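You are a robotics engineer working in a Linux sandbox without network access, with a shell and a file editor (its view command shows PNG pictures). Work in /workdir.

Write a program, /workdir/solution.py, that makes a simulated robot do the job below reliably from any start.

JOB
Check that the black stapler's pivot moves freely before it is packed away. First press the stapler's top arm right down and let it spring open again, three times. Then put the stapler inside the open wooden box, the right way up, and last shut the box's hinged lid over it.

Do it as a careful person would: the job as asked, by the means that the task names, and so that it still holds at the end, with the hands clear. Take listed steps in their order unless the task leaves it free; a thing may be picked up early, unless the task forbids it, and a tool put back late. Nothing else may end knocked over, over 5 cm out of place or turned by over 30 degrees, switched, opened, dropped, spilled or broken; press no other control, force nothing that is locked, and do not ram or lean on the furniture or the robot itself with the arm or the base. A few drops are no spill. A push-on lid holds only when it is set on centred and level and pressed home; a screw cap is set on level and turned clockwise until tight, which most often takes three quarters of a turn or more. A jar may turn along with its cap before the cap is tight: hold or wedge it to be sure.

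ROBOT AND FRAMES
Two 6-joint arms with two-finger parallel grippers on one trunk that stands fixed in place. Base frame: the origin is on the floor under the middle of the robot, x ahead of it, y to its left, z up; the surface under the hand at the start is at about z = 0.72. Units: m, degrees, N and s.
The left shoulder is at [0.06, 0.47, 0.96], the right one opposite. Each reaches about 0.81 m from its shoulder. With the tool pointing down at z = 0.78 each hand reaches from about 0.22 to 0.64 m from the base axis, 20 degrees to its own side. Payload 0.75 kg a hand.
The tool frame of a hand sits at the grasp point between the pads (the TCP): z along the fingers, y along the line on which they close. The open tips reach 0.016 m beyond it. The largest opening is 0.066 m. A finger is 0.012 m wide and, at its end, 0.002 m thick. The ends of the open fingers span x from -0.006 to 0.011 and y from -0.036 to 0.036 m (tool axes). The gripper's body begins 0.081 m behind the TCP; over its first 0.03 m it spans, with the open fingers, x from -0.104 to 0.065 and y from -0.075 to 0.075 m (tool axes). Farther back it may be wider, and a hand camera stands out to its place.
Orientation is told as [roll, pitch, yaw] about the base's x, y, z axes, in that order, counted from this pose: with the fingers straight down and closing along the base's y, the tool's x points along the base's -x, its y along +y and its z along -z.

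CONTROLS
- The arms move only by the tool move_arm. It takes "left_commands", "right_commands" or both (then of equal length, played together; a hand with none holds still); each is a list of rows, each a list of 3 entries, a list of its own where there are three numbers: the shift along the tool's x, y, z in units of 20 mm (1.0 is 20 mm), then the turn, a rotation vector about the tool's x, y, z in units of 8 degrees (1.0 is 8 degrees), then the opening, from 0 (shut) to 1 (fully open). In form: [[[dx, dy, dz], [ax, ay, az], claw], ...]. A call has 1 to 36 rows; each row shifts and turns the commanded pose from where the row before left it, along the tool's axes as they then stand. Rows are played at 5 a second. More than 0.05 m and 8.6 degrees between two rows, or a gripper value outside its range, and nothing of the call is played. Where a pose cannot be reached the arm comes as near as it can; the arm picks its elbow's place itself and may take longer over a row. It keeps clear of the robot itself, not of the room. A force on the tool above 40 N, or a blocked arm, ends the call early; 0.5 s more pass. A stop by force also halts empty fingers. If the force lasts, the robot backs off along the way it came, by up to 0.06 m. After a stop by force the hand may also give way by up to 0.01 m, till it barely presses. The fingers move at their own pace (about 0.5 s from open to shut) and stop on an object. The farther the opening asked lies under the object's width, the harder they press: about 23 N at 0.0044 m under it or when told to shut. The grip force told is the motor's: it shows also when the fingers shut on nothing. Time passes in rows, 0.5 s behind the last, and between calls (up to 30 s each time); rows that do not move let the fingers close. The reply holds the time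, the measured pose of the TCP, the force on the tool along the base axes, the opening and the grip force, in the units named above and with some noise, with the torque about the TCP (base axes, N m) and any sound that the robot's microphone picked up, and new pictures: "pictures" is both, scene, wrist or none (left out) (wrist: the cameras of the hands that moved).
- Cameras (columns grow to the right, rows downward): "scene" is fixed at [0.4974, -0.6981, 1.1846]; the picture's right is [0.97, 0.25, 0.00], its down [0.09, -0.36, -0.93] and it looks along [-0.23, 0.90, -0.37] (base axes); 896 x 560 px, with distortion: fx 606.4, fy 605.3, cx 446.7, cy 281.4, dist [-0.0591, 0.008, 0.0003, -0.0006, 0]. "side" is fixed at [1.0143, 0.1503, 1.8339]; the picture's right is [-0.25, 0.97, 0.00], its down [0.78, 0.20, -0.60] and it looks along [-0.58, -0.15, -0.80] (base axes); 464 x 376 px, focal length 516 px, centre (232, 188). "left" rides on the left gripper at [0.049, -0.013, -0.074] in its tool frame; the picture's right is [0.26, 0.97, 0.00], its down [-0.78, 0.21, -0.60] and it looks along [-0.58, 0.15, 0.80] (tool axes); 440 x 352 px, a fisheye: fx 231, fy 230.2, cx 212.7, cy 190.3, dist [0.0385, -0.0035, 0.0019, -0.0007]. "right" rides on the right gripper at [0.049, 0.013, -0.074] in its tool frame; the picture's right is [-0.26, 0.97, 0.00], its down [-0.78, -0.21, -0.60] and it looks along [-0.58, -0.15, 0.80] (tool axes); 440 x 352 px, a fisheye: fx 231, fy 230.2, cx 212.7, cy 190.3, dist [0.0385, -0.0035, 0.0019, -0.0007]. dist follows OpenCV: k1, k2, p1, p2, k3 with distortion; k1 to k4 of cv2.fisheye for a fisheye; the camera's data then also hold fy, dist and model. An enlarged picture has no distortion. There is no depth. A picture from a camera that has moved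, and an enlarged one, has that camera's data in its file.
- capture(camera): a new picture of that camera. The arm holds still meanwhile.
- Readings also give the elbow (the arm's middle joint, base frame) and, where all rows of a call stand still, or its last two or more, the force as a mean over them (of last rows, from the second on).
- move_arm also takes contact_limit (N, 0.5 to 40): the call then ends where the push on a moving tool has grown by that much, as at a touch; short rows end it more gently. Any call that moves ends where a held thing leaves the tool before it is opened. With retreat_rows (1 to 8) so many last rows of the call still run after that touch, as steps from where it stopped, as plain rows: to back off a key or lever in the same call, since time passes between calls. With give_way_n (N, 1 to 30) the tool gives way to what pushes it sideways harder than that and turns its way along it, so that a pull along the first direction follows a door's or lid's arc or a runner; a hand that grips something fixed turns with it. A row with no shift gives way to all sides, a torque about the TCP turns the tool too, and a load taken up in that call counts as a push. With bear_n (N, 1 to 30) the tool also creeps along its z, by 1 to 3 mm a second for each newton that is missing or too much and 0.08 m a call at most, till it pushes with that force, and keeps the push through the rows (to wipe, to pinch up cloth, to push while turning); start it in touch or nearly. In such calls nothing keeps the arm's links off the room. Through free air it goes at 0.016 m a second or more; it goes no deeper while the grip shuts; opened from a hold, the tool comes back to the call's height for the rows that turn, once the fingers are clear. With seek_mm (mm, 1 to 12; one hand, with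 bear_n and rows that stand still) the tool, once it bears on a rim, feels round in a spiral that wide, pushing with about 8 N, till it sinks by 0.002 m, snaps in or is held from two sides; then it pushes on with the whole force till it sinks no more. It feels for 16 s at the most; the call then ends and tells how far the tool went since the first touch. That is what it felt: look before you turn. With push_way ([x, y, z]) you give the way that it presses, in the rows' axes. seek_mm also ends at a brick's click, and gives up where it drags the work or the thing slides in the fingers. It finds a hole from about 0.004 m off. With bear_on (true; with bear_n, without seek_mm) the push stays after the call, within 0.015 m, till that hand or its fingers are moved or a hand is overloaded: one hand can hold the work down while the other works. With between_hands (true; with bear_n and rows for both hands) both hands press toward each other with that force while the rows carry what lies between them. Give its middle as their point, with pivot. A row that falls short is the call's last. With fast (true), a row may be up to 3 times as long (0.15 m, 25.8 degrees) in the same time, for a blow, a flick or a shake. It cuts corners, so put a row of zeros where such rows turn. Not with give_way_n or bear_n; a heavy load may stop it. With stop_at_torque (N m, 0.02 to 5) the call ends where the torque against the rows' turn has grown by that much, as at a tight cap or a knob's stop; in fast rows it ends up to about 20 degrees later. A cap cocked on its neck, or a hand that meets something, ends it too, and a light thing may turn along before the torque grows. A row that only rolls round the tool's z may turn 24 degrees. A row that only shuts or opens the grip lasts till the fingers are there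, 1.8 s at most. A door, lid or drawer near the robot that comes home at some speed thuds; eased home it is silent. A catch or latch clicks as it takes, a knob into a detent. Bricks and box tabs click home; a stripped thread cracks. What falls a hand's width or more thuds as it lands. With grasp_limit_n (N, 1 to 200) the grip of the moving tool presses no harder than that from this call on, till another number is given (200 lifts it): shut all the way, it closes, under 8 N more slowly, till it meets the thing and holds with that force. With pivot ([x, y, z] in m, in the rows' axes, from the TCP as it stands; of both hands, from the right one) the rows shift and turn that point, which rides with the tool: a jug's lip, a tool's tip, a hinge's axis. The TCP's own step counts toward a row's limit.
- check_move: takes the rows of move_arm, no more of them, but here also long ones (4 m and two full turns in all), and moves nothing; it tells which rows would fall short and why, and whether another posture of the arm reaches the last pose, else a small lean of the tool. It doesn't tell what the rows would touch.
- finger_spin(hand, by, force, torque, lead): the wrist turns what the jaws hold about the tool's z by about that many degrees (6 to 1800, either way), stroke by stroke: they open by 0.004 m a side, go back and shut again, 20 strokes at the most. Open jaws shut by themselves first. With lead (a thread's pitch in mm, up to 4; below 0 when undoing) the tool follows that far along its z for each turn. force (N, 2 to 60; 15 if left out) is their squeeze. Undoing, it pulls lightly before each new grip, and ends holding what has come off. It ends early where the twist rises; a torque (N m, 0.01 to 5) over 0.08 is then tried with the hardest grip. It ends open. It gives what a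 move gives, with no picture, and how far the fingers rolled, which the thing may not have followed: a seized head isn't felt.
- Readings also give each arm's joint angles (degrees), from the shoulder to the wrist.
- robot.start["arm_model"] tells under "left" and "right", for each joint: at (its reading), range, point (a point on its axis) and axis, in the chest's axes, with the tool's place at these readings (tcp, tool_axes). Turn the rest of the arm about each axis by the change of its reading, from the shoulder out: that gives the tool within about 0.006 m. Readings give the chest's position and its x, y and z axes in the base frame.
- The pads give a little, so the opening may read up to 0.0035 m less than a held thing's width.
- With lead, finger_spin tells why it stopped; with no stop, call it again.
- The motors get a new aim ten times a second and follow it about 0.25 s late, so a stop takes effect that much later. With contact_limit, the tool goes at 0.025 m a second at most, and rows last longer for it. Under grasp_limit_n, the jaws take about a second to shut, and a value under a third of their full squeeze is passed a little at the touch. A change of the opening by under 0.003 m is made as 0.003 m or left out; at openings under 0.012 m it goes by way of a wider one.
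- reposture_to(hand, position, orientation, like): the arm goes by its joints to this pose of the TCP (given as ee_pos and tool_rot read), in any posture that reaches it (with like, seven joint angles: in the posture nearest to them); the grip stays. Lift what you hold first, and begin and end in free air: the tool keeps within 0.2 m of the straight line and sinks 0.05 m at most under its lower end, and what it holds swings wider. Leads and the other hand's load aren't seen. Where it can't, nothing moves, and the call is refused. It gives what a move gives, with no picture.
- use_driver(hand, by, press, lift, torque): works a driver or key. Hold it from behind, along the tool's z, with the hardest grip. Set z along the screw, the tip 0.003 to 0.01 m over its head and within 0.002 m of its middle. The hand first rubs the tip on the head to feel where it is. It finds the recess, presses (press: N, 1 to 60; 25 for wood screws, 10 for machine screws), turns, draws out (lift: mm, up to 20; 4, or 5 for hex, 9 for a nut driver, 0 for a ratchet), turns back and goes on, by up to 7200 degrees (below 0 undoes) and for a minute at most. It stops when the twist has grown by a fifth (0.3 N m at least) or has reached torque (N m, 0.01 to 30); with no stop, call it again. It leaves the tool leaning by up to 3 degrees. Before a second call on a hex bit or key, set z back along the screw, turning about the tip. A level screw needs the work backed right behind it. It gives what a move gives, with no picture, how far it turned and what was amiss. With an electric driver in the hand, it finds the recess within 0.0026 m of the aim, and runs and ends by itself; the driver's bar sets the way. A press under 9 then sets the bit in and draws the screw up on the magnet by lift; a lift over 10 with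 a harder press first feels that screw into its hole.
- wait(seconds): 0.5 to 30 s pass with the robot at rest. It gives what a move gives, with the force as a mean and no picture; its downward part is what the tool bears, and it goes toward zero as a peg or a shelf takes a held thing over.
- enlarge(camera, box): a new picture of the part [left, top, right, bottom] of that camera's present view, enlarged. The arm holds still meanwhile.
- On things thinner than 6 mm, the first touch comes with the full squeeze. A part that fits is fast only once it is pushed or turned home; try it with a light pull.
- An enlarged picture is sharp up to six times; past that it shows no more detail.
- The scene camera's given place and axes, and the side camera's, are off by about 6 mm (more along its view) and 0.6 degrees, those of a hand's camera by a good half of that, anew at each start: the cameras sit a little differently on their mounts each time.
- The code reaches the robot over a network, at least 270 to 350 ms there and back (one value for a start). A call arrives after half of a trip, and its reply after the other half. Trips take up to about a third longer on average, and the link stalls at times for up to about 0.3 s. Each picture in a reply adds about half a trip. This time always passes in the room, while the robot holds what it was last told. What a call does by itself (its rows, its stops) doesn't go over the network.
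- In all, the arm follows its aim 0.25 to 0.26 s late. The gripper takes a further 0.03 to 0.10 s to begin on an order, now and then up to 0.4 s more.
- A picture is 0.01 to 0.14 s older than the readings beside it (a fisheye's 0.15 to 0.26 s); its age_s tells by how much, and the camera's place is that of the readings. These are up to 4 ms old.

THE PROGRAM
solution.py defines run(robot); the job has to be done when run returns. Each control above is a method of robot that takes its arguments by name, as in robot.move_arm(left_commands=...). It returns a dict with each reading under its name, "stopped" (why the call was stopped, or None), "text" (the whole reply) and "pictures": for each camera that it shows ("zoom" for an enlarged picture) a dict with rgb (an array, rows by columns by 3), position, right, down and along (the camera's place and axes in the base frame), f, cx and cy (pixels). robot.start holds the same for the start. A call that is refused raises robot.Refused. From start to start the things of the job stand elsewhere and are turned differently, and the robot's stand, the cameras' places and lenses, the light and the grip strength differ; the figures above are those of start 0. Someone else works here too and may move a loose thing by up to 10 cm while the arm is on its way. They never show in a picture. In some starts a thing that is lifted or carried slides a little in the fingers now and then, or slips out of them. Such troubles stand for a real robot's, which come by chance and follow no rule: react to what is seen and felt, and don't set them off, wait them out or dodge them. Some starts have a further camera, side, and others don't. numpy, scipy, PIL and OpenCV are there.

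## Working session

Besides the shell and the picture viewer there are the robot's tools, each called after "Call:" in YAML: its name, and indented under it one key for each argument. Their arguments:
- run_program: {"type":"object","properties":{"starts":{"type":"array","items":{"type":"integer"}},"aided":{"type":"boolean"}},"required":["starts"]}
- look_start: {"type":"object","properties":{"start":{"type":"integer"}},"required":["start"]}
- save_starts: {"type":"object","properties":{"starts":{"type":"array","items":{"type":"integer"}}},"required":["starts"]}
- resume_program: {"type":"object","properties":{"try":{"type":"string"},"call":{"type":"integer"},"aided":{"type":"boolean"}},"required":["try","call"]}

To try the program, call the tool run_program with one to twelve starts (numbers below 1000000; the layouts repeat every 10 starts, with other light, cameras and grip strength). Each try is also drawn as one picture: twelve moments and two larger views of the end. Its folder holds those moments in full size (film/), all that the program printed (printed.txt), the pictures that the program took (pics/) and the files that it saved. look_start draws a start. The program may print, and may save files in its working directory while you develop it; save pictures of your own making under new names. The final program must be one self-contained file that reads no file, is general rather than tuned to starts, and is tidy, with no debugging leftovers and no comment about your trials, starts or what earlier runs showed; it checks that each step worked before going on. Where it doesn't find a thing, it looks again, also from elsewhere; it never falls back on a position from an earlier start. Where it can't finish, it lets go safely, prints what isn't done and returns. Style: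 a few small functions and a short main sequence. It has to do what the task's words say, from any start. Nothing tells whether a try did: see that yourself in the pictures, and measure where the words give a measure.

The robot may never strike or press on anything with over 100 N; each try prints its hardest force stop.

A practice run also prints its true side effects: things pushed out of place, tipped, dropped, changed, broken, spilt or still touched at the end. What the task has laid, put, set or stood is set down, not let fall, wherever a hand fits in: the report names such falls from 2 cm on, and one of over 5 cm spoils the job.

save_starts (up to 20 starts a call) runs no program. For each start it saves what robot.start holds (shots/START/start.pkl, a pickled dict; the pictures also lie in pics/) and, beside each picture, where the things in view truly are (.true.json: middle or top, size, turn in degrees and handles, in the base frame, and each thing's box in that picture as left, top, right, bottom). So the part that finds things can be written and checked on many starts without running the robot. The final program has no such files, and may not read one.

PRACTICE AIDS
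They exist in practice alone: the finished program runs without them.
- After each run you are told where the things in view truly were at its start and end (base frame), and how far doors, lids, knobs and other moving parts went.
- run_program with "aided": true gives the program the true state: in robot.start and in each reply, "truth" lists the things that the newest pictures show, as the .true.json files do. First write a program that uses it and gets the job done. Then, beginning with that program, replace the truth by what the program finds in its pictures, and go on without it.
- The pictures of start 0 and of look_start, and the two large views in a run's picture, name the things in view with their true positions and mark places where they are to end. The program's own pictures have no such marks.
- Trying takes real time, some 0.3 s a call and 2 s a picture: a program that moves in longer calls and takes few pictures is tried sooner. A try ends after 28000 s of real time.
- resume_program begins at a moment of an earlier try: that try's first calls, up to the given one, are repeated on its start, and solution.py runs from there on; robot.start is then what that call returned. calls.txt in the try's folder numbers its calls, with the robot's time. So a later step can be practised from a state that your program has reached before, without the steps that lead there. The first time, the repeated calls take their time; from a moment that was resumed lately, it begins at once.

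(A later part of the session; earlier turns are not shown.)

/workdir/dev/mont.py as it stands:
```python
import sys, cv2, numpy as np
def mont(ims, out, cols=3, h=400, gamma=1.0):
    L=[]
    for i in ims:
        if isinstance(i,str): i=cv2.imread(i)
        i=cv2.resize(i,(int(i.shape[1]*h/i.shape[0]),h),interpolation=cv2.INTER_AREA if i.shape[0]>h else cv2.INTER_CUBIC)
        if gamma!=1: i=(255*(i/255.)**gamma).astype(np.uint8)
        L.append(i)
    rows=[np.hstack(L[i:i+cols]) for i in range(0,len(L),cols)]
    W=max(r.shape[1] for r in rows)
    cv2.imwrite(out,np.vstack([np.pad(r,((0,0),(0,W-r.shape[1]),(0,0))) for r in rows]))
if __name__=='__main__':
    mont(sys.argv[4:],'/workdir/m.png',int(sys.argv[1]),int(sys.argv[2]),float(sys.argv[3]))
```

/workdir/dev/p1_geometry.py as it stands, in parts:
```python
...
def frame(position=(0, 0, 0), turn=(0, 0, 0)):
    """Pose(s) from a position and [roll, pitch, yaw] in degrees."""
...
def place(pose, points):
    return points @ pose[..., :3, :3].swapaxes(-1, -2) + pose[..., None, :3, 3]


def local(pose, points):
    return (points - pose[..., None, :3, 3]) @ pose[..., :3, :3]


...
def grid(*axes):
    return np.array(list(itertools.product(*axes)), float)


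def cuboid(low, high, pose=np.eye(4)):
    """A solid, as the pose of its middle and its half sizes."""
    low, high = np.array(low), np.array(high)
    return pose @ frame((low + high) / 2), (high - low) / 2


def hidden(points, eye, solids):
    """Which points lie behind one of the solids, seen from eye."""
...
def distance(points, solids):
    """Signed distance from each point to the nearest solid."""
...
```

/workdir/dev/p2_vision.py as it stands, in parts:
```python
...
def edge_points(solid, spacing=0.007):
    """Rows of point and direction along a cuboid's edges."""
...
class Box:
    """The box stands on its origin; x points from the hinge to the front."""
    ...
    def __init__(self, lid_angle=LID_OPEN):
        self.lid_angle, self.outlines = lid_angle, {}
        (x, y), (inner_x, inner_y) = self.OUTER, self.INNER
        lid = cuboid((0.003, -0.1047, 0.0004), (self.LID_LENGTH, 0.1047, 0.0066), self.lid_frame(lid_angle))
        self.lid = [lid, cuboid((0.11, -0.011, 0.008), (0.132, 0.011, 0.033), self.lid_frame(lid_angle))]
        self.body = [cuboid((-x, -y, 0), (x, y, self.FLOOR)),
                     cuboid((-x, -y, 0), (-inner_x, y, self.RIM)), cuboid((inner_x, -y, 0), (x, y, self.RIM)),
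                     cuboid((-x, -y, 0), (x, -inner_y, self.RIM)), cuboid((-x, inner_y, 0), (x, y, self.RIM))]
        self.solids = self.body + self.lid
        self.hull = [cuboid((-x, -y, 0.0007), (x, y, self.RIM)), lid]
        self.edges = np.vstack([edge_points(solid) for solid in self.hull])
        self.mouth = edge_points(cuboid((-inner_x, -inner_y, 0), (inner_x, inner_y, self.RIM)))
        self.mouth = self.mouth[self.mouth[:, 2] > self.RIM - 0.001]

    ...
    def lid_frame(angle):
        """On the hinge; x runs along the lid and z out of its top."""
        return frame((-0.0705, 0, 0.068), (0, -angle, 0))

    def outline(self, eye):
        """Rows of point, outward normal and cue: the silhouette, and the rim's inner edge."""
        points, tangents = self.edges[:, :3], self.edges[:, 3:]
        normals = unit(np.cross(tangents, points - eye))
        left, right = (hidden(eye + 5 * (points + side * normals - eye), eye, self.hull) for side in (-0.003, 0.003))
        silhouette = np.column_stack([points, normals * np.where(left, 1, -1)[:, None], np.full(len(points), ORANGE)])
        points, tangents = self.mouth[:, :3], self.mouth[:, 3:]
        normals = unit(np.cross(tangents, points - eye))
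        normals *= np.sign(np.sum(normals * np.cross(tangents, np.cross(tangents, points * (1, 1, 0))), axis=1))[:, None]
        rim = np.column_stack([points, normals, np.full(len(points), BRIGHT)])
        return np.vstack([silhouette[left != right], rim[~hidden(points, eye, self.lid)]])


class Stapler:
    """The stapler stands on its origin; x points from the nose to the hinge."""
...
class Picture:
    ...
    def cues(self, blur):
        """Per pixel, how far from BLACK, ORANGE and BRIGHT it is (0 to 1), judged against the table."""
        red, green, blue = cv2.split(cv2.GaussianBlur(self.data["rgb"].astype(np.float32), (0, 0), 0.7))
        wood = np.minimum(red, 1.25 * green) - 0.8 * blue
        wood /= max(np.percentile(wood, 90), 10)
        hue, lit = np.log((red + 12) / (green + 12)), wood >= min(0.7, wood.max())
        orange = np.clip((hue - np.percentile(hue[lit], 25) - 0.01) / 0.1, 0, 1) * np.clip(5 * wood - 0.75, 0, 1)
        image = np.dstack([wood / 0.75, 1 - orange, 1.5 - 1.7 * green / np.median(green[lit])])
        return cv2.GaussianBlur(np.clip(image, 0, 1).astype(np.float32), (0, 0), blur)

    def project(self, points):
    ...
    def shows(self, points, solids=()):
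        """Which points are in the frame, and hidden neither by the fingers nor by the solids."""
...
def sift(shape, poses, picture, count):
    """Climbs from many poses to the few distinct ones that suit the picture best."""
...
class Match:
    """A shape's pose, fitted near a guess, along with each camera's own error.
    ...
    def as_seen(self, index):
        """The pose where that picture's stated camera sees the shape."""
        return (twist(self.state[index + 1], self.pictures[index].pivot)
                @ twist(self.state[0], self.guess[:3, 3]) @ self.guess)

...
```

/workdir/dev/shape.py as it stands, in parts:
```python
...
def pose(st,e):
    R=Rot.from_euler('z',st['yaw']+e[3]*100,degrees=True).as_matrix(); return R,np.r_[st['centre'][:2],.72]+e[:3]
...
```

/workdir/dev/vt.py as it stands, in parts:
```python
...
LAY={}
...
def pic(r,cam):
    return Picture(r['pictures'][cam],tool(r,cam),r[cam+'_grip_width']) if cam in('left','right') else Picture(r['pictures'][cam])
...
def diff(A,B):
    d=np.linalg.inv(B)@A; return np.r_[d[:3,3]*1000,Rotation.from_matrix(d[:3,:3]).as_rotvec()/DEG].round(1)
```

View /workdir/m.png

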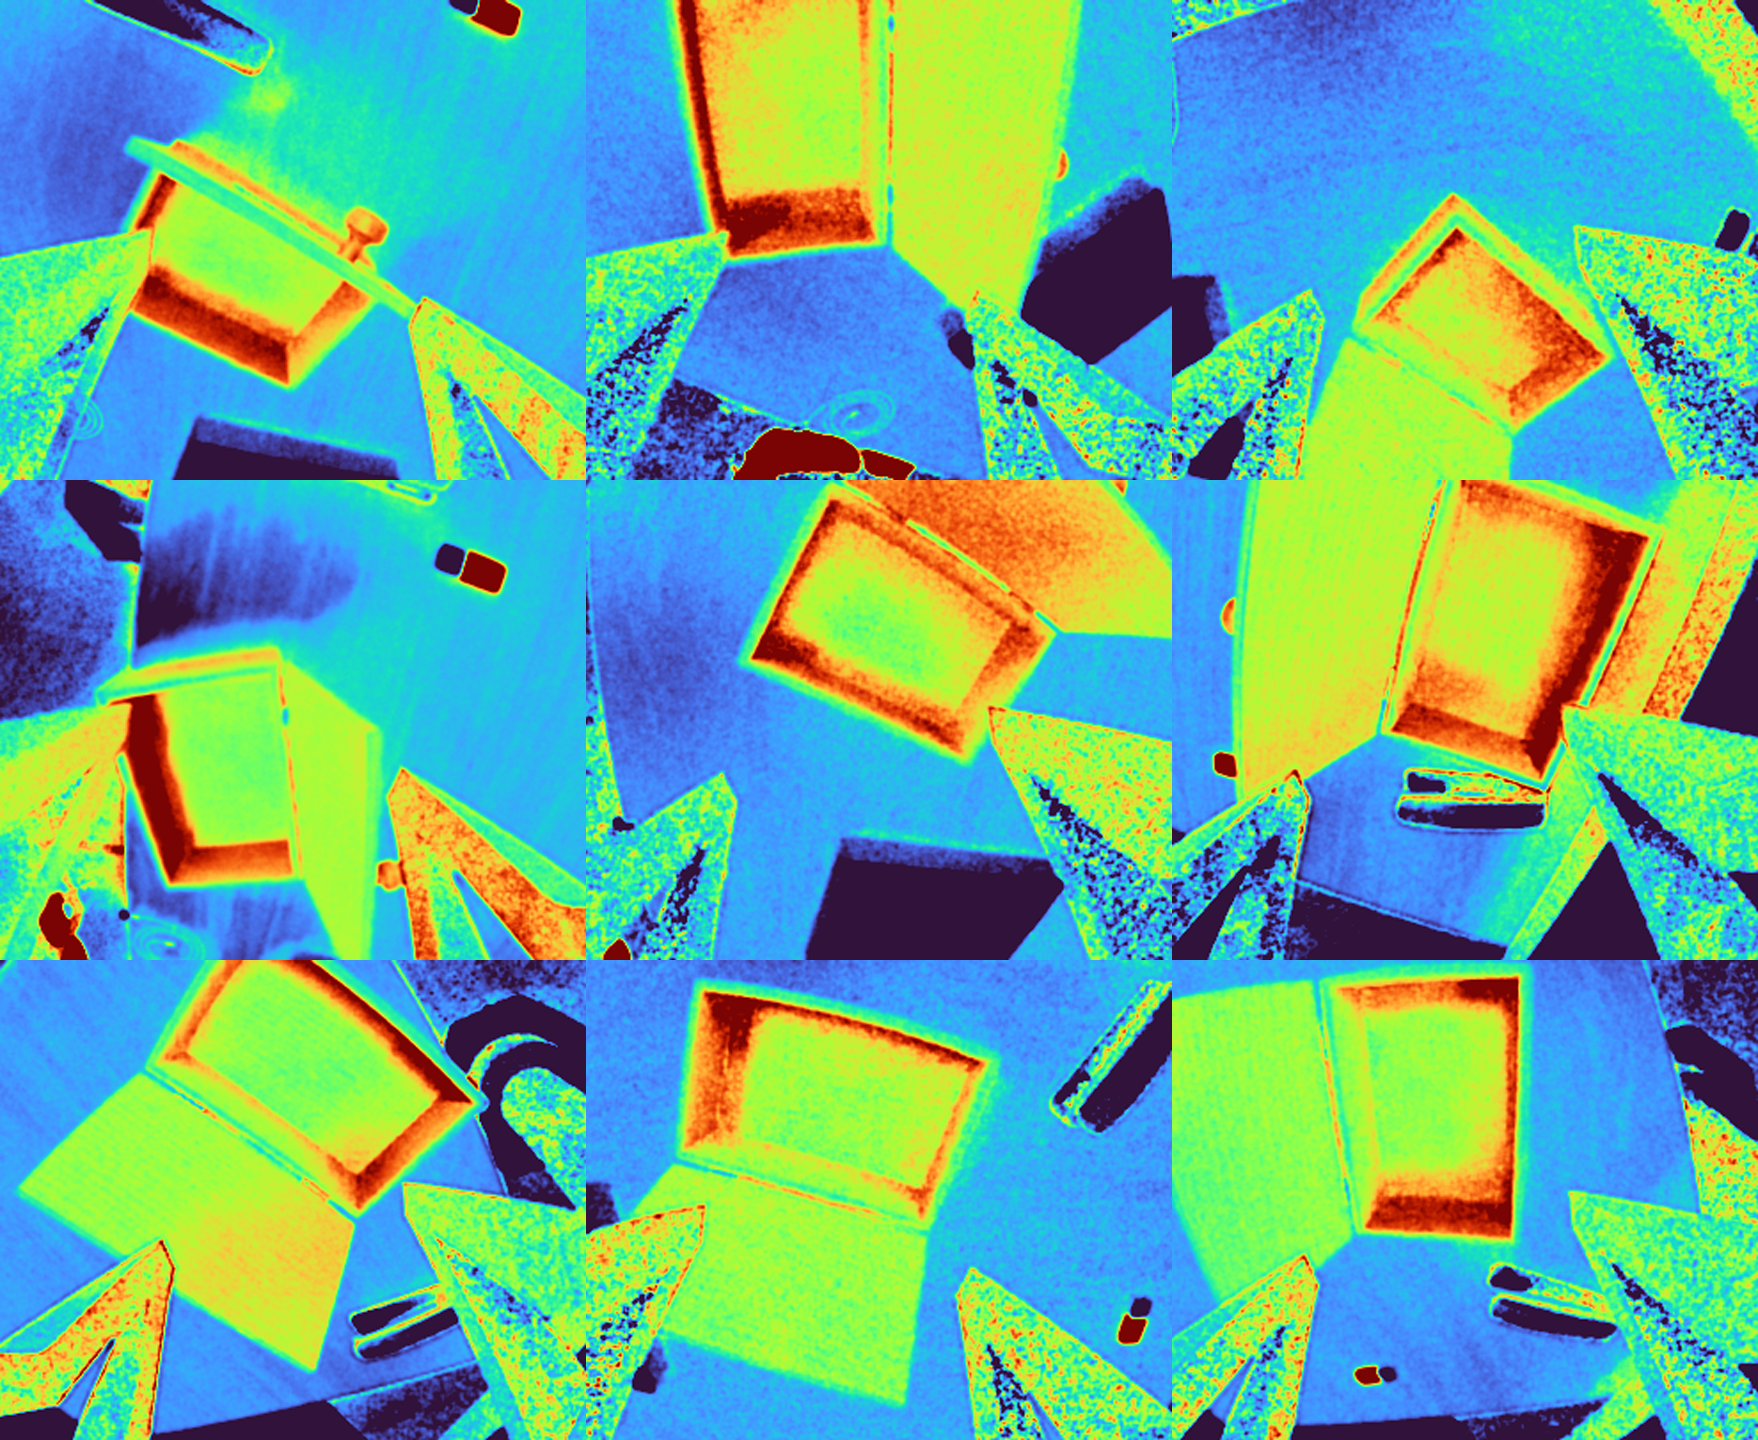

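```bash
cd /workdir; export OMP_NUM_THREADS=1 OPENBLAS_NUM_THREADS=1; cat > dev/t5.py <<'E'
exec(open('/workdir/dev/vt.py').read())
P=[]
box=Box()
rows=[]
for d in sorted(glob.glob('runs/004_*')):
    s=int(d[-1]); log=pickle.load(open(d+'/log.pkl','rb'))
    for t,r,k in log:
        if t[:1]=='w' and t<'w3':
            p=pic(r,k['side']); G=LAY[s,'block box']; doubt=np.array([1e-4,1e-4,.015,.006,.006,1e-4])
            m=Match(box,G,[p],doubt); T=m.as_seen(0)
            rgb=cv2.GaussianBlur(p.data["rgb"].astype(np.float32), (0, 0), 0.7)
            def get(pts,solids):
                W=place(T,pts); ok=p.shows(W)&~hidden(pts,local(T,p.eye[None])[0],solids); u,v=p.project(W[ok])
                return rgb[np.round(v).astype(int),np.round(u).astype(int)]
            g=np.c_[RANDOM.uniform(-.2,.17,2000),RANDOM.uniform(-.2,.2,2000),np.zeros(2000)]
            big=[(a,b+.008) for a,b in box.hull]
            tb=get(g,big); tb=tb[(tb[:,0]>tb[:,1])&(tb[:,1]>1.25*tb[:,2])&(tb[:,1]>50)&(tb[:,0]<1.5*tb[:,1])&(tb[:,0]<250)]
            lid=get(place(box.lid_frame(104),np.c_[RANDOM.uniform(.02,.125,300),RANDOM.uniform(-.09,.09,300),np.zeros(300)]),box.lid)
            rim=get(np.r_[np.c_[np.full(100,.0657),RANDOM.uniform(-.1,.1,100),np.full(100,.067)],np.c_[RANDOM.uniform(-.06,.06,100),RANDOM.choice([-.1007,.1007],100),np.full(100,.067)]],box.lid)
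            f=lambda c:np.c_[np.log(c[:,0]/c[:,1]),np.log(c[:,1]/c[:,2]),np.log(c[:,1])]
            ref=np.median(f(tb),0)
            rows.append((f(tb)-ref,f(lid)-ref,f(rim)-ref))
            X=f(tb)-ref; print(s,k['side'],t,ref.round(2),'fit',np.linalg.lstsq(X[:,1:],X[:,0],rcond=None)[0].round(2),'lid',np.median(rows[-1][1],0).round(2) if len(lid) else '','rim',np.median(rows[-1][2],0).round(2)) if t=='w0' else 0
T,L,R=[np.vstack(x) for x in zip(*rows)]
print('table',T.std(0),'lid',L.mean(0),L.std(0),'rim',R.mean(0),R.std(0))
for B in (L,R,np.vstack([L[::2],R])):
    w=np.linalg.solve(np.cov(T.T)+np.cov(B.T),B.mean(0)-T.mean(0)); w/=w[0]; print(w,(T@w).std(),(L@w).mean(),(L@w).std(),(R@w).mean(),(R@w).std())
E
python3 dev/t5.py
```

```text
0 left w0 [0.16 0.52 4.94] fit [0.19 0.01] lid  rim [ 0.07  0.03 -0.07]
0 right w0 [0.16 0.45 5.27] fit [0.19 0.01] lid [ 0.11  0.31 -0.51] rim [ 0.05 -0.   -0.06]
1 left w0 [0.18 0.53 4.99] fit [ 0.13 -0.01] lid [ 0.1   0.16 -0.25] rim [ 0.06  0.01 -0.08]
1 right w0 [0.18 0.5  5.13] fit [ 0.15 -0.02] lid [ 0.08  0.08 -0.17] rim [ 0.07  0.06 -0.18]
2 left w0 [0.22 0.91 4.32] fit [ 0.06 -0.05] lid [ 0.03 -0.31  0.51] rim [-0.01 -0.45  0.68]
2 right w0 [0.26 0.58 4.85] fit [ 0.06 -0.06] lid [ 0.09  0.16 -0.29] rim [ 0.06  0.   -0.11]
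3 left w0 [0.15 0.46 4.87] fit [ 0.17 -0.01] lid [ 0.09  0.18 -0.2 ] rim [ 0.07  0.03 -0.07]
3 right w0 [0.16 0.44 5.03] fit [0.22 0.01] lid [ 0.08  0.09 -0.23] rim [ 0.06  0.01 -0.09]
5 left w0 [0.2  0.52 5.04] fit [0.23 0.03] lid [ 0.07 -0.    0.09] rim [ 0.06 -0.04  0.13]
5 right w0 [0.19 0.48 5.24] fit [0.4  0.05] lid [ 0.07  0.05 -0.09] rim [ 0.04 -0.06  0.05]
8 left w0 [0.16 0.45 5.23] fit [ 0.21 -0.01] lid [ 0.07  0.01 -0.01] rim [ 0.05 -0.02  0.04]
8 right w0 [0.15 0.4  5.21] fit [0.19 0.  ] lid [ 0.07  0.03 -0.12] rim [ 0.06 -0.01 -0.06]
table [0.0242 0.1861 0.241 ] lid [ 0.0808  0.1029 -0.1544] [0.0228 0.1539 0.2473] rim [ 0.0638  0.0227 -0.0672] [0.031  0.1561 0.2434]
[ 1.     -0.1079  0.0113] 0.012060327882430043 0.06795882981157456 0.0078656030086309 0.06058443575304168 0.015367147360882403
[ 1.     -0.1255  0.0163] 0.01305391067900254 0.06536540698649697 0.007590692519973887 0.05984548589737742 0.013391888410217156
[ 1.     -0.1196  0.0145] 0.012569748309016105 0.0662515500228755 0.00746849674315834 0.060099863223114586 0.01398210900881571
```

```bash
cd /workdir; export OMP_NUM_THREADS=1 OPENBLAS_NUM_THREADS=1; cat > dev/t6.py <<'E'
exec(open('/workdir/dev/vt.py').read())
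P=[]
for d in sorted(glob.glob('runs/004_*')):
    log=pickle.load(open(d+'/log.pkl','rb'))
    for t,r,k in log:
        if t[:1]=='w' and t<'w3': P.append(pic(r,k['side']))
def hmap(p):
    red, green, blue = cv2.split(cv2.GaussianBlur(p.data["rgb"].astype(np.float32), (0, 0), 0.7))
    wood = np.minimum(red, 1.25 * green) - 0.8 * blue
    wood /= max(np.percentile(wood, 90), 10)
    hue, lit = np.log((red + 3) / (green + 3))-.16*np.log((green+3)/(blue+3)), wood >= min(0.7, wood.max())
    h=hue-np.percentile(hue[lit],35)
    return cv2.applyColorMap(np.uint8(np.clip((h+.05)/.2,0,1)*255),cv2.COLORMAP_TURBO)
ims=[hmap(P[i])[:270,60:390] for i in (0,8,24,5,17,32)]
for s,c in ((0,'scene'),(3,'side'),(12,'scene'),(15,'side'),(26,'scene'),(27,'scene')):
    r=pickle.load(open(f'shots/{s}/start.pkl','rb'))
    if c not in r['pictures']: c='scene'
    p=pic(r,c); u,v=p.project(LAY[s%10,'block box'][None,:3,3]+[0,0,.05]); h=int(.22*p.data['f']/np.linalg.norm(p.eye-LAY[s%10,'block box'][:3,3]))
    ims.append(cv2.getRectSubPix(hmap(p),(int(2.44*h),2*h),(float(u[0]),float(v[0]))))
mont(ims,'m.png',4,380)
E
python3 dev/t6.py
```

```text
(no output)
```

View /workdir/m.png

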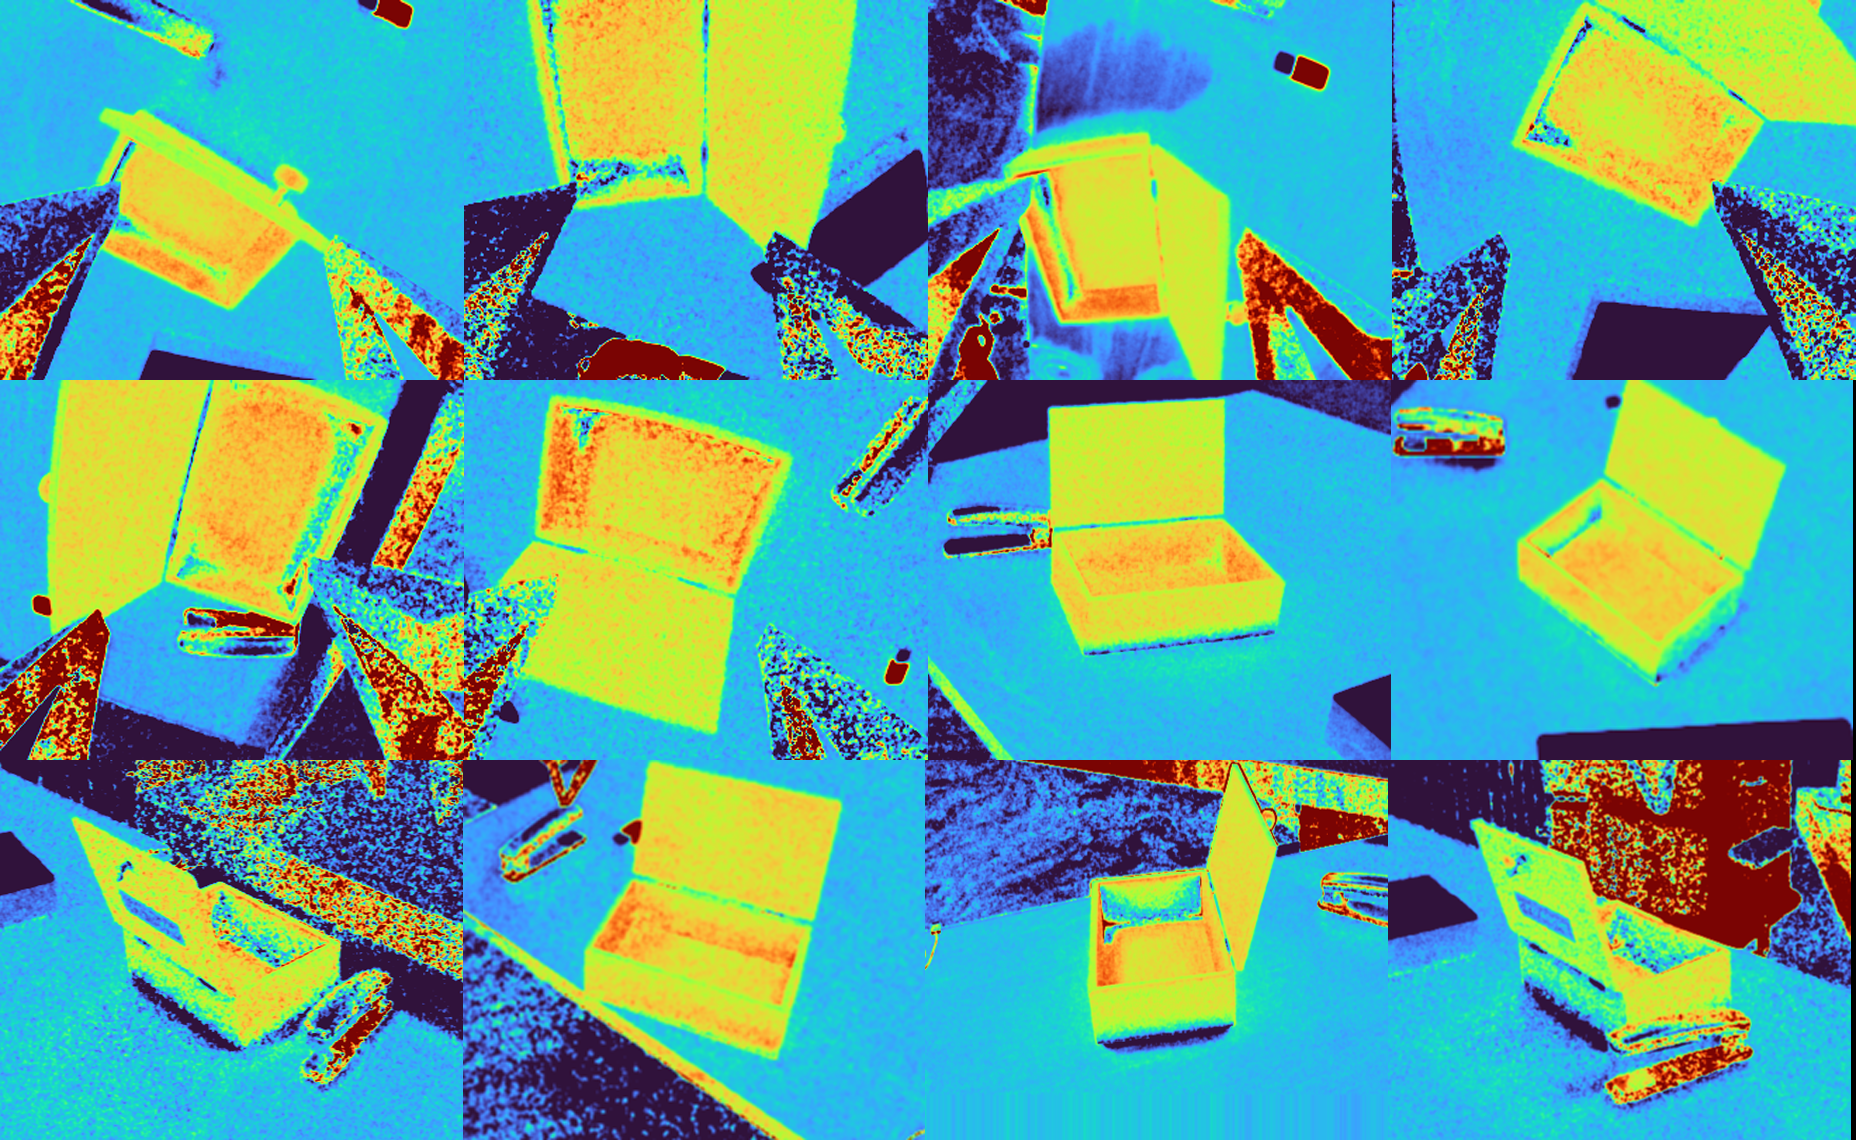

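```bash
cd /workdir; export OMP_NUM_THREADS=1 OPENBLAS_NUM_THREADS=1; python3 - <<'E'
s=open('dev/p2_vision.py').read()
old=s[s.index("        hue, lit = np.log((red + 12)"):s.index("        image = np.dstack([wood / 0.75")]
new='''        lit, tint = wood >= min(0.7, wood.max()), np.log((green + 6) / (blue + 6))
        hue = np.log((red + 3) / (green + 3)) - 0.17 * np.minimum(tint, np.median(tint[lit]) + 0.55)
        orange = np.clip((hue - np.percentile(hue[lit], 30)) / 0.07, 0, 1) * np.clip(5 * wood - 0.75, 0, 1)
'''
open('dev/p2_vision.py','w').write(s.replace(old,new))
E
python3 dev/t3.py 0 v
```

```text
0 left w0 [0.7] [0.36] [170] dp [ 3.6 -7.  -5.5] rot [ 2.3 -0.3 -2.1] [0. 0. 0.]
0 left w1 [0.71] [0.34] [203] dp [ 4.9 -3.8 -2.9] rot [ 2.3 -0.2 -2.6] [0. 0. 0.]
0 left w2 [0.65] [0.35] [186] dp [ 0.7 -2.6 -5.3] rot [ 1.8 -0.4 -1.9] [0. 0. 0.]
0 right w0 [0.66] [0.46] [315] dp [-2.1 -7.7 -5.5] rot [ 3.9 -0.9  2.1] [0. 0. 0.]
0 right w1 [0.65] [0.46] [314] dp [-2.6 -7.6 -6.4] rot [ 3.1 -1.3  0.9] [0. 0. 0.]
0 right w2 [0.65] [0.39] [262] dp [-1.6 -2.7 -2.2] rot [1.7 0.1 1.6] [0. 0. 0.]
1 left w0 [0.68] [0.53] [324] dp [-2.1 -0.2  0.5] rot [ 4.3 -3.   1.7] [0.  2.6 0. ]
1 left w1 [0.72] [0.56] [376] dp [-3.4 -1.9  1.1] rot [ 2.3 -3.   0.4] [0. 0. 0.]
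1 left w2 [0.59] [0.48] [196] dp [-1.3 -1.8  2.4] rot [ 3.1 -3.3  2.5] [0. 0. 0.]
1 right w0 [0.67] [0.63] [295] dp [-2.5 -4.1 -3.8] rot [1.  1.3 1.4] [0. 0. 0.]
1 right w1 [0.68] [0.55] [340] dp [-2.4 -3.4 -4.4] rot [0.3 1.1 1.1] [0. 0. 0.]
1 right w2 [0.73] [0.62] [262] dp [-1.7 -6.4 -3.2] rot [1.5 1.3 1.1] [0. 0. 0.]
2 left w0 [0.63] [0.45] [311] dp [ 1.2 -7.1  0.6] rot [-1.1 -3.1 -4.3] [0. 0. 0.]
2 left w1 [0.67] [0.52] [340] dp [-0.6 -4.4  0.7] rot [ 0.5 -3.3 -4.1] [0. 0. 0.]
2 left w2 [0.72] [0.51] [213] dp [ 1.9 -7.2  3.6] rot [-0.6 -2.2 -4. ] [0. 0. 0.]
2 right w0 [0.71] [0.58] [303] dp [ 2.9 -7.5 -6.8] rot [-5.5 -1.   4.6] [1.6 0.  1.6]
2 right w1 [0.77] [0.65] [348] dp [ 5.2 -1.4 -4.3] rot [-7.2 -0.7  4. ] [0. 0. 0.]
2 right w2 [0.53] [0.33] [228] dp [-0.6  1.1 -5.2] rot [-6.9 -0.1  4.4] [0. 0. 0.]
3 left w0 [0.6] [0.43] [290] dp [ 1.7 -2.8  1.1] rot [ 1.2 -0.   0.3] [0. 0. 0.]
3 left w1 [0.61] [0.41] [273] dp [ 0.6 -4.8  1.3] rot [1.4 0.1 0. ] [0. 0. 0.]
3 left w2 [0.67] [0.5] [317] dp [ 3.3 -6.  -2.1] rot [ 1.4 -0.4  0.2] [0. 0. 0.]
3 right w0 [0.66] [0.46] [305] dp [ 4.2  5.1 -0.5] rot [-1.1 -2.2 -1.3] [0. 0. 0.]
3 right w1 [0.7] [0.59] [360] dp [3.5 5.3 2.5] rot [-0.5 -2.  -0.9] [0. 0. 0.]
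3 right w2 [0.7] [0.58] [318] dp [ 2.9  5.6 -0.7] rot [-1.3 -2.4 -1.5] [0. 0. 0.]
5 left w0 [0.54] [0.39] [277] dp [-4.4  5.4 -1.3] rot [-0.3  1.6  2.7] [0. 0. 0.]
5 left w1 [0.51] [0.38] [318] dp [-0.3  8.  -4.1] rot [-1.6  1.9  2.8] [0. 0. 0.]
5 left w2 [0.65] [0.34] [273] dp [-1.5  4.  -4.9] rot [-1.5  0.9  2.5] [0. 0. 0.]
5 right w0 [0.68] [0.5] [309] dp [-2.6  4.8  8.6] rot [-0.3 -2.7  0.7] [0. 0. 0.]
5 right w1 [0.68] [0.44] [339] dp [-5.2  2.5 11.6] rot [-0.2 -2.3  0.9] [0. 0. 0.]
5 right w2 [0.7] [0.52] [328] dp [-0.9  4.8  8.7] rot [-0.4 -2.6 -0.1] [0. 0. 0.]
8 left w0 [0.63] [0.46] [282] dp [-7.3  5.3 -4.5] rot [1.5 1.1 1.4] [0. 0. 0.]
8 left w1 [0.71] [0.61] [320] dp [ -4.5   4.3 -10.9] rot [1.9 0.8 1. ] [0. 0. 0.]
8 left w2 [0.63] [0.55] [329] dp [-7.4  1.  -9. ] rot [1.  1.5 1.1] [0. 0. 0.]
8 right w0 [0.62] [0.49] [312] dp [ 2.5  4.3 -6. ] rot [-1.7 -1.5  6.2] [0. 0. 0.]
8 right w1 [0.67] [0.48] [358] dp [ 4.1  3.7 -2. ] rot [-3.6 -1.3  6.2] [0. 0. 0.]
8 right w2 [0.68] [0.55] [340] dp [-0.3  3.4 -5.7] rot [-2.6 -1.9  6.5] [0. 0. 0.]
0.0 true 0.51 0.66 flip 0.65 0.48 spread>3 0 median 0.0013311258560344168 19.898805379867554
```

View /workdir/m.png

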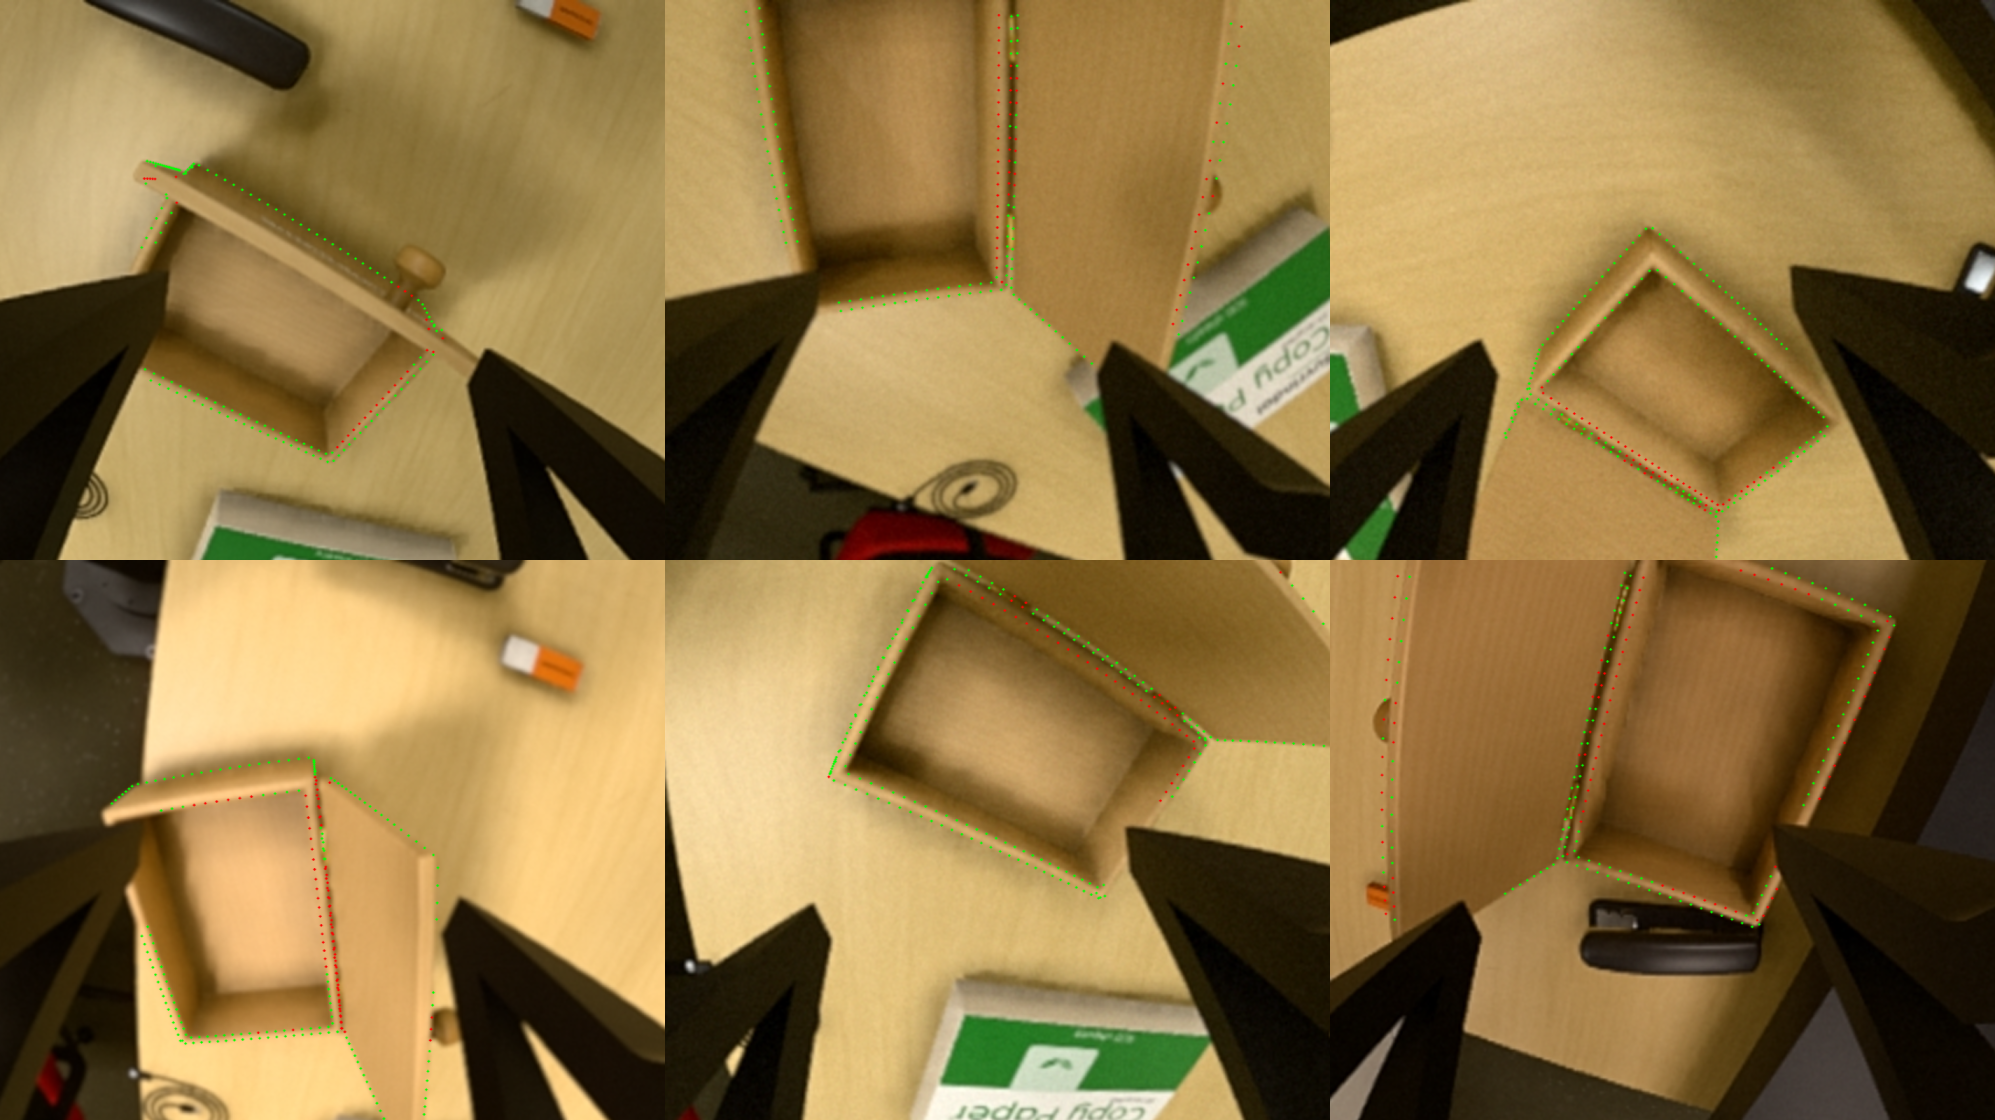

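```bash
cd /workdir; export OMP_NUM_THREADS=1 OPENBLAS_NUM_THREADS=1; python3 - <<'E'
s=open('dev/p2_vision.py').read()
s=s.replace('''        self.edges = np.vstack([edge_points(solid) for solid in self.hull])
''','''        self.edges = np.vstack([edge_points(solid) for solid in self.hull])
        self.hull.append(cuboid((-0.076, -y, 0.064), (-0.066, y, 0.073)))
''')
s=s.replace("for side in (-0.003, 0.003))","for side in (-0.0016, 0.0016))")
s+='''

def search(shape, pictures, solids=(), region=((0.18, 0.8), (-0.55, 0.55))):
    """The best match of a shape that stands anywhere in the region of the table."""
    spots = grid(*(np.arange(low, high, 0.012) for low, high in region), [TABLE])
    spots = spots[distance(spots + (0, 0, 0.003), solids) > 0]
    guesses = []
    for picture in pictures:
        seen = spots[picture.shows(spots + (0, 0, 0.05), solids)]
        if len(seen):
            poses = frame(seen[:, None], grid([0], [0], range(0, 360, 12))).reshape(-1, 4, 4)
            guesses += sift(shape, poses, picture, 3)
    guesses = [upright(guess) for guess in guesses]
    return [Match(shape, guess, pictures, LOOSE, solids) for guess in guesses]


def upright(pose):
    return frame((*pose[:2, 3], TABLE), (0, 0, np.arctan2(pose[1, 0], pose[0, 0]) / DEG))

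LOOSE = np.array([1e-4, 1e-4, 4 * DEG, 0.012, 0.012, 1e-4])
'''
open('dev/p2_vision.py','w').write(s)
E
python3 dev/t3.py 0
cat > dev/t7.py <<'E'
exec(open('/workdir/dev/vt.py').read())
box=Box(); st=Stapler()
for s in range(int(sys.argv[1]),int(sys.argv[2])):
    r=pickle.load(open(f'shots/{s}/start.pkl','rb'))
    P=[pic(r,c) for c in ('scene','side') if c in r['pictures']]
    t0=time.time()
    ms=sorted(search(box,P),key=lambda m:-m.evidence); m=ms[0]; t1=time.time()
    d=diff(m.pose,LAY[s%10,'block box'])
    oth=[x.evidence for x in ms if np.abs(diff(x.pose,m.pose)).max()>20]
    sol=[(m.pose@a,b) for a,b in box.solids]
    ns=sorted(search(st,P,sol),key=lambda m:-m.evidence); n=ns[0]; t2=time.time()
    e=diff(n.pose,LAY[s%10,'stapler'])
    oth2=[x.evidence for x in ns if np.abs(diff(x.pose,n.pose)[:2]).max()>25]
    fl=Match(st,n.pose@frame(turn=(0,0,180)),P,LOOSE,sol)
    print(s,'box',d[[0,1,5]],m.scores.round(2),round(m.evidence),round(max(oth,default=-99)),'| st',e[[0,1,5]],n.scores.round(2),n.counts,round(n.evidence),'flip',round(fl.evidence),'oth',round(max(oth2,default=-99)),f'{t1-t0:.1f} {t2-t1:.1f}',flush=True)
E
(python3 dev/t7.py 0 20 > /tmp/a.txt &  python3 dev/t7.py 20 40 > /tmp/b.txt; wait); cat /tmp/a.txt /tmp/b.txt
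```

```text
0.0 true 0.53 0.68 flip 0.66 0.49 spread>3 2 median 0.0008942391514006062 16.551194667816162
0 box [-10.6  -4.1   0.3] [0.73 0.72] 235 -99 | st [2.1 5.9 0. ] [0.68 0.72] [119  45] 64 flip 30 oth -99 5.4 3.9
1 box [0.9 0.2 0.1] [0.7  0.71] 225 -99 | st [-0.4  3.   0.4] [0.77 0.75] [133  91] 103 flip 53 oth -99 4.2 4.4
2 box [ 3.8  2.1 -0.1] [0.64 0.63] 150 -99 | st [-1.5  7.1 -0.1] [0.71 0.76] [141  88] 98 flip 56 oth -99 4.5 3.7
3 box [-5.   1.3  0.5] [0.76 0.7 ] 240 -99 | st [-1.6  2.7 -0.9] [0.8  0.84] [145 108] 130 flip 55 oth -99 4.4 4.3
4 box [ 2.3 -3.2  0.4] [0.72 0.73] 218 -99 | st [ 4.1  0.8 -0.4] [0.63 0.76] [132  87] 83 flip 27 oth -99 3.9 2.6
5 box [-2.3 -8.  -0.2] [0.74 0.74] 182 -99 | st [ 6.3 -4.6  0.5] [0.63 0.76] [135  95] 88 flip 32 oth -99 4.1 4.0
6 box [7.7 5.4 0.3] [0.71 0.75] 205 -99 | st [ 2.4  3.2 -0.7] [0.77 0.82] [143  93] 115 flip 45 oth -99 5.6 4.3
7 box [-2.   0.6  0. ] [0.73 0.78] 178 -99 | st [ 0.9  3.6 -0.5] [0.73 0.73] [141  68] 89 flip 37 oth -99 5.0 3.8
8 box [-4.5  1.1 -0.1] [0.67 0.75] 179 -99 | st [-1.9 -1.3 -0.1] [0.77 0.8 ] [115  87] 97 flip 46 oth -99 3.6 3.4
9 box [-4.9 -0.9 -0.2] [0.72 0.67] 170 -99 | st [-5.1  0.3  0.2] [0.61 0.82] [ 41 100] 64 flip 20 oth -99 4.0 3.0
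10 box [-1.3 -7.   0.2] [0.75 0.68] 230 -99 | st [1.1 0.5 1.3] [0.74 0.77] [98 80] 80 flip 45 oth -99 4.9 3.6
11 box [0.7 1.2 0.5] [0.73 0.73] 191 -99 | st [-4.7  2.3  0.1] [0.75 0.79] [138  99] 109 flip 37 oth -99 4.1 4.0
12 box [-7.2  0.3  0.4] [0.6  0.63] 140 -99 | st [2.8 0.9 0.8] [0.63 0.66] [84 75] 55 flip 15 oth -99 3.0 2.8
13 box [ 0.9  2.7 -0.3] [0.69 0.64] 182 -99 | st [ 2.   3.7 -0.2] [0.69 0.7 ] [122  87] 82 flip 22 oth -99 4.2 4.2
14 box [-5.  -5.6  0.3] [0.84 0.71] 205 -99 | st [ 6.1 -5.4 -0.4] [0.65 0.77] [100  96] 81 flip 22 oth -99 4.9 4.5
15 box [-0.9  8.5  0.6] [0.72 0.71] 211 -99 | st [-1.2 -1.2  0.7] [0.76 0.78] [120  98] 102 flip 26 oth -99 4.6 3.5
16 box [ 8.3 14.   0.3] [0.67 0.78] 186 -99 | st [ 3.8 12.3 -0.1] [0.81 0.79] [140  91] 114 flip 54 oth -99 5.2 3.6
17 box [-7.1  6.5  0.2] [0.75 0.68] 231 -99 | st [ 5.6 11.2 -0.7] [0.74 0.8 ] [156 114] 122 flip 87 oth -99 4.1 3.5
18 box [-4.9 -2.5  0.2] [0.73 0.74] 213 -99 | st [1.2 6.6 0.2] [0.75 0.76] [120  82] 91 flip 18 oth -99 3.2 3.1
19 box [4.6 0.9 0.1] [0.69 0.64] 184 -99 | st [-5.2 -9.  -0.8] [0.66 0.75] [49 73] 50 flip 3 oth -99 4.1 3.2
20 box [8.5 5.6 0.7] [0.77 0.68] 262 92 | st [7.5 3.1 0.1] [0.72 0.8 ] [94 98] 87 flip 34 oth -99 6.1 4.4
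21 box [-7.5 -1.8 -0.1] [0.76 0.75] 200 -99 | st [ 1.7  0.  -1. ] [0.67 0.79] [142  91] 96 flip 54 oth -99 4.7 3.9
22 box [-0.7  0.7 -0.3] [0.67 0.61] 170 -99 | st [ 4.  -9.9  0.2] [0.72 0.76] [138  88] 98 flip 88 oth -99 3.9 3.4
23 box [2.1 6.6 0.1] [0.71 0.7 ] 205 13 | st [-2.9 -8.4 -0.8] [0.67 0.7 ] [122  87] 78 flip 23 oth -99 5.6 4.2
24 box [ 0.9  3.3 -0.2] [0.84 0.7 ] 216 -99 | st [-2.6  2.2  0.1] [0.62 0.74] [ 95 134] 89 flip 15 oth -99 3.9 3.1
25 box [-8.2 -1.7  0.5] [0.69 0.71] 212 -99 | st [ -9.1 -12.5   1.5] [0.74 0.82] [130  87] 100 flip 55 oth -99 4.8 4.8
26 box [ 6.5 -0.4  0.5] [0.68 0.74] 221 -99 | st [ 2.3 -8.1 -0.1] [0.8  0.75] [134  78] 100 flip 41 oth -99 5.8 4.6
27 box [-7.8  7.1  0.9] [0.63 0.73] 136 -99 | st [-2.7  8.2 -0.1] [0.7  0.76] [124  67] 80 flip 26 oth -99 4.9 2.7
28 box [ 0.3  3.6 -0. ] [0.72 0.74] 176 -99 | st [3.5 9.3 0.9] [0.79 0.8 ] [125  89] 105 flip 30 oth -99 4.7 3.1
29 box [ 1.1 -0.9  0.3] [0.71 0.76] 201 -99 | st [-2.8  1.   0.3] [0.72 0.83] [106  86] 89 flip 41 oth -99 3.6 2.6
30 box [-1.8 -2.3  0.7] [0.66 0.73] 233 87 | st [-6.2 14.7  1.2] [0.7  0.78] [127 101] 98 flip 26 oth -99 5.4 3.2
31 box [ 3.2 -1.8  0.5] [0.74 0.79] 191 -99 | st [-1.4 12.8 -1. ] [0.65 0.81] [131 102] 97 flip 30 oth -99 3.8 3.3
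32 box [-9.  -2.2  0.6] [0.59 0.65] 129 -99 | st [-1.2  3.4 -0.1] [0.67 0.7 ] [110  77] 71 flip 25 oth -99 3.5 3.2
33 box [ 2.8 -3.3  0.5] [0.7  0.81] 229 -99 | st [-9.9  9.3  0.4] [0.73 0.81] [122  96] 100 flip 54 oth -99 5.0 4.6
34 box [-2.6 -4.6  0.3] [0.71 0.69] 206 -99 | st [-0.9 -0.1 -1. ] [0.64 0.69] [147  92] 85 flip 33 oth -99 4.5 4.1
35 box [ 4.4 -7.3  0.4] [0.78 0.7 ] 186 -99 | st [10.7 -6.7  0.1] [0.76 0.83] [118  87] 100 flip 40 oth -99 4.3 4.1
36 box [9.6 7.  0.4] [0.67 0.79] 183 -99 | st [ 0.1  2.6 -0.1] [0.78 0.8 ] [138  92] 111 flip 60 oth -99 4.3 3.4
37 box [-2.2  0.9  0.2] [0.72 0.75] 192 -99 | st [-0.4  0.4 -0.6] [0.71 0.78] [145  94] 104 flip 41 oth -99 4.2 3.7
38 box [ 3.  -1.3 -0.4] [0.67 0.74] 167 -99 | st [ 1.7 -0.9 -0. ] [0.76 0.76] [124  60] 84 flip 24 oth -99 2.9 3.0
39 box [12.7 -3.3 -0.4] [0.62 0.75] 172 -99 | st [-3.2 -2.9 -0. ] [0.75 0.82] [115  99] 101 flip 30 oth -99 3.7 2.2
```

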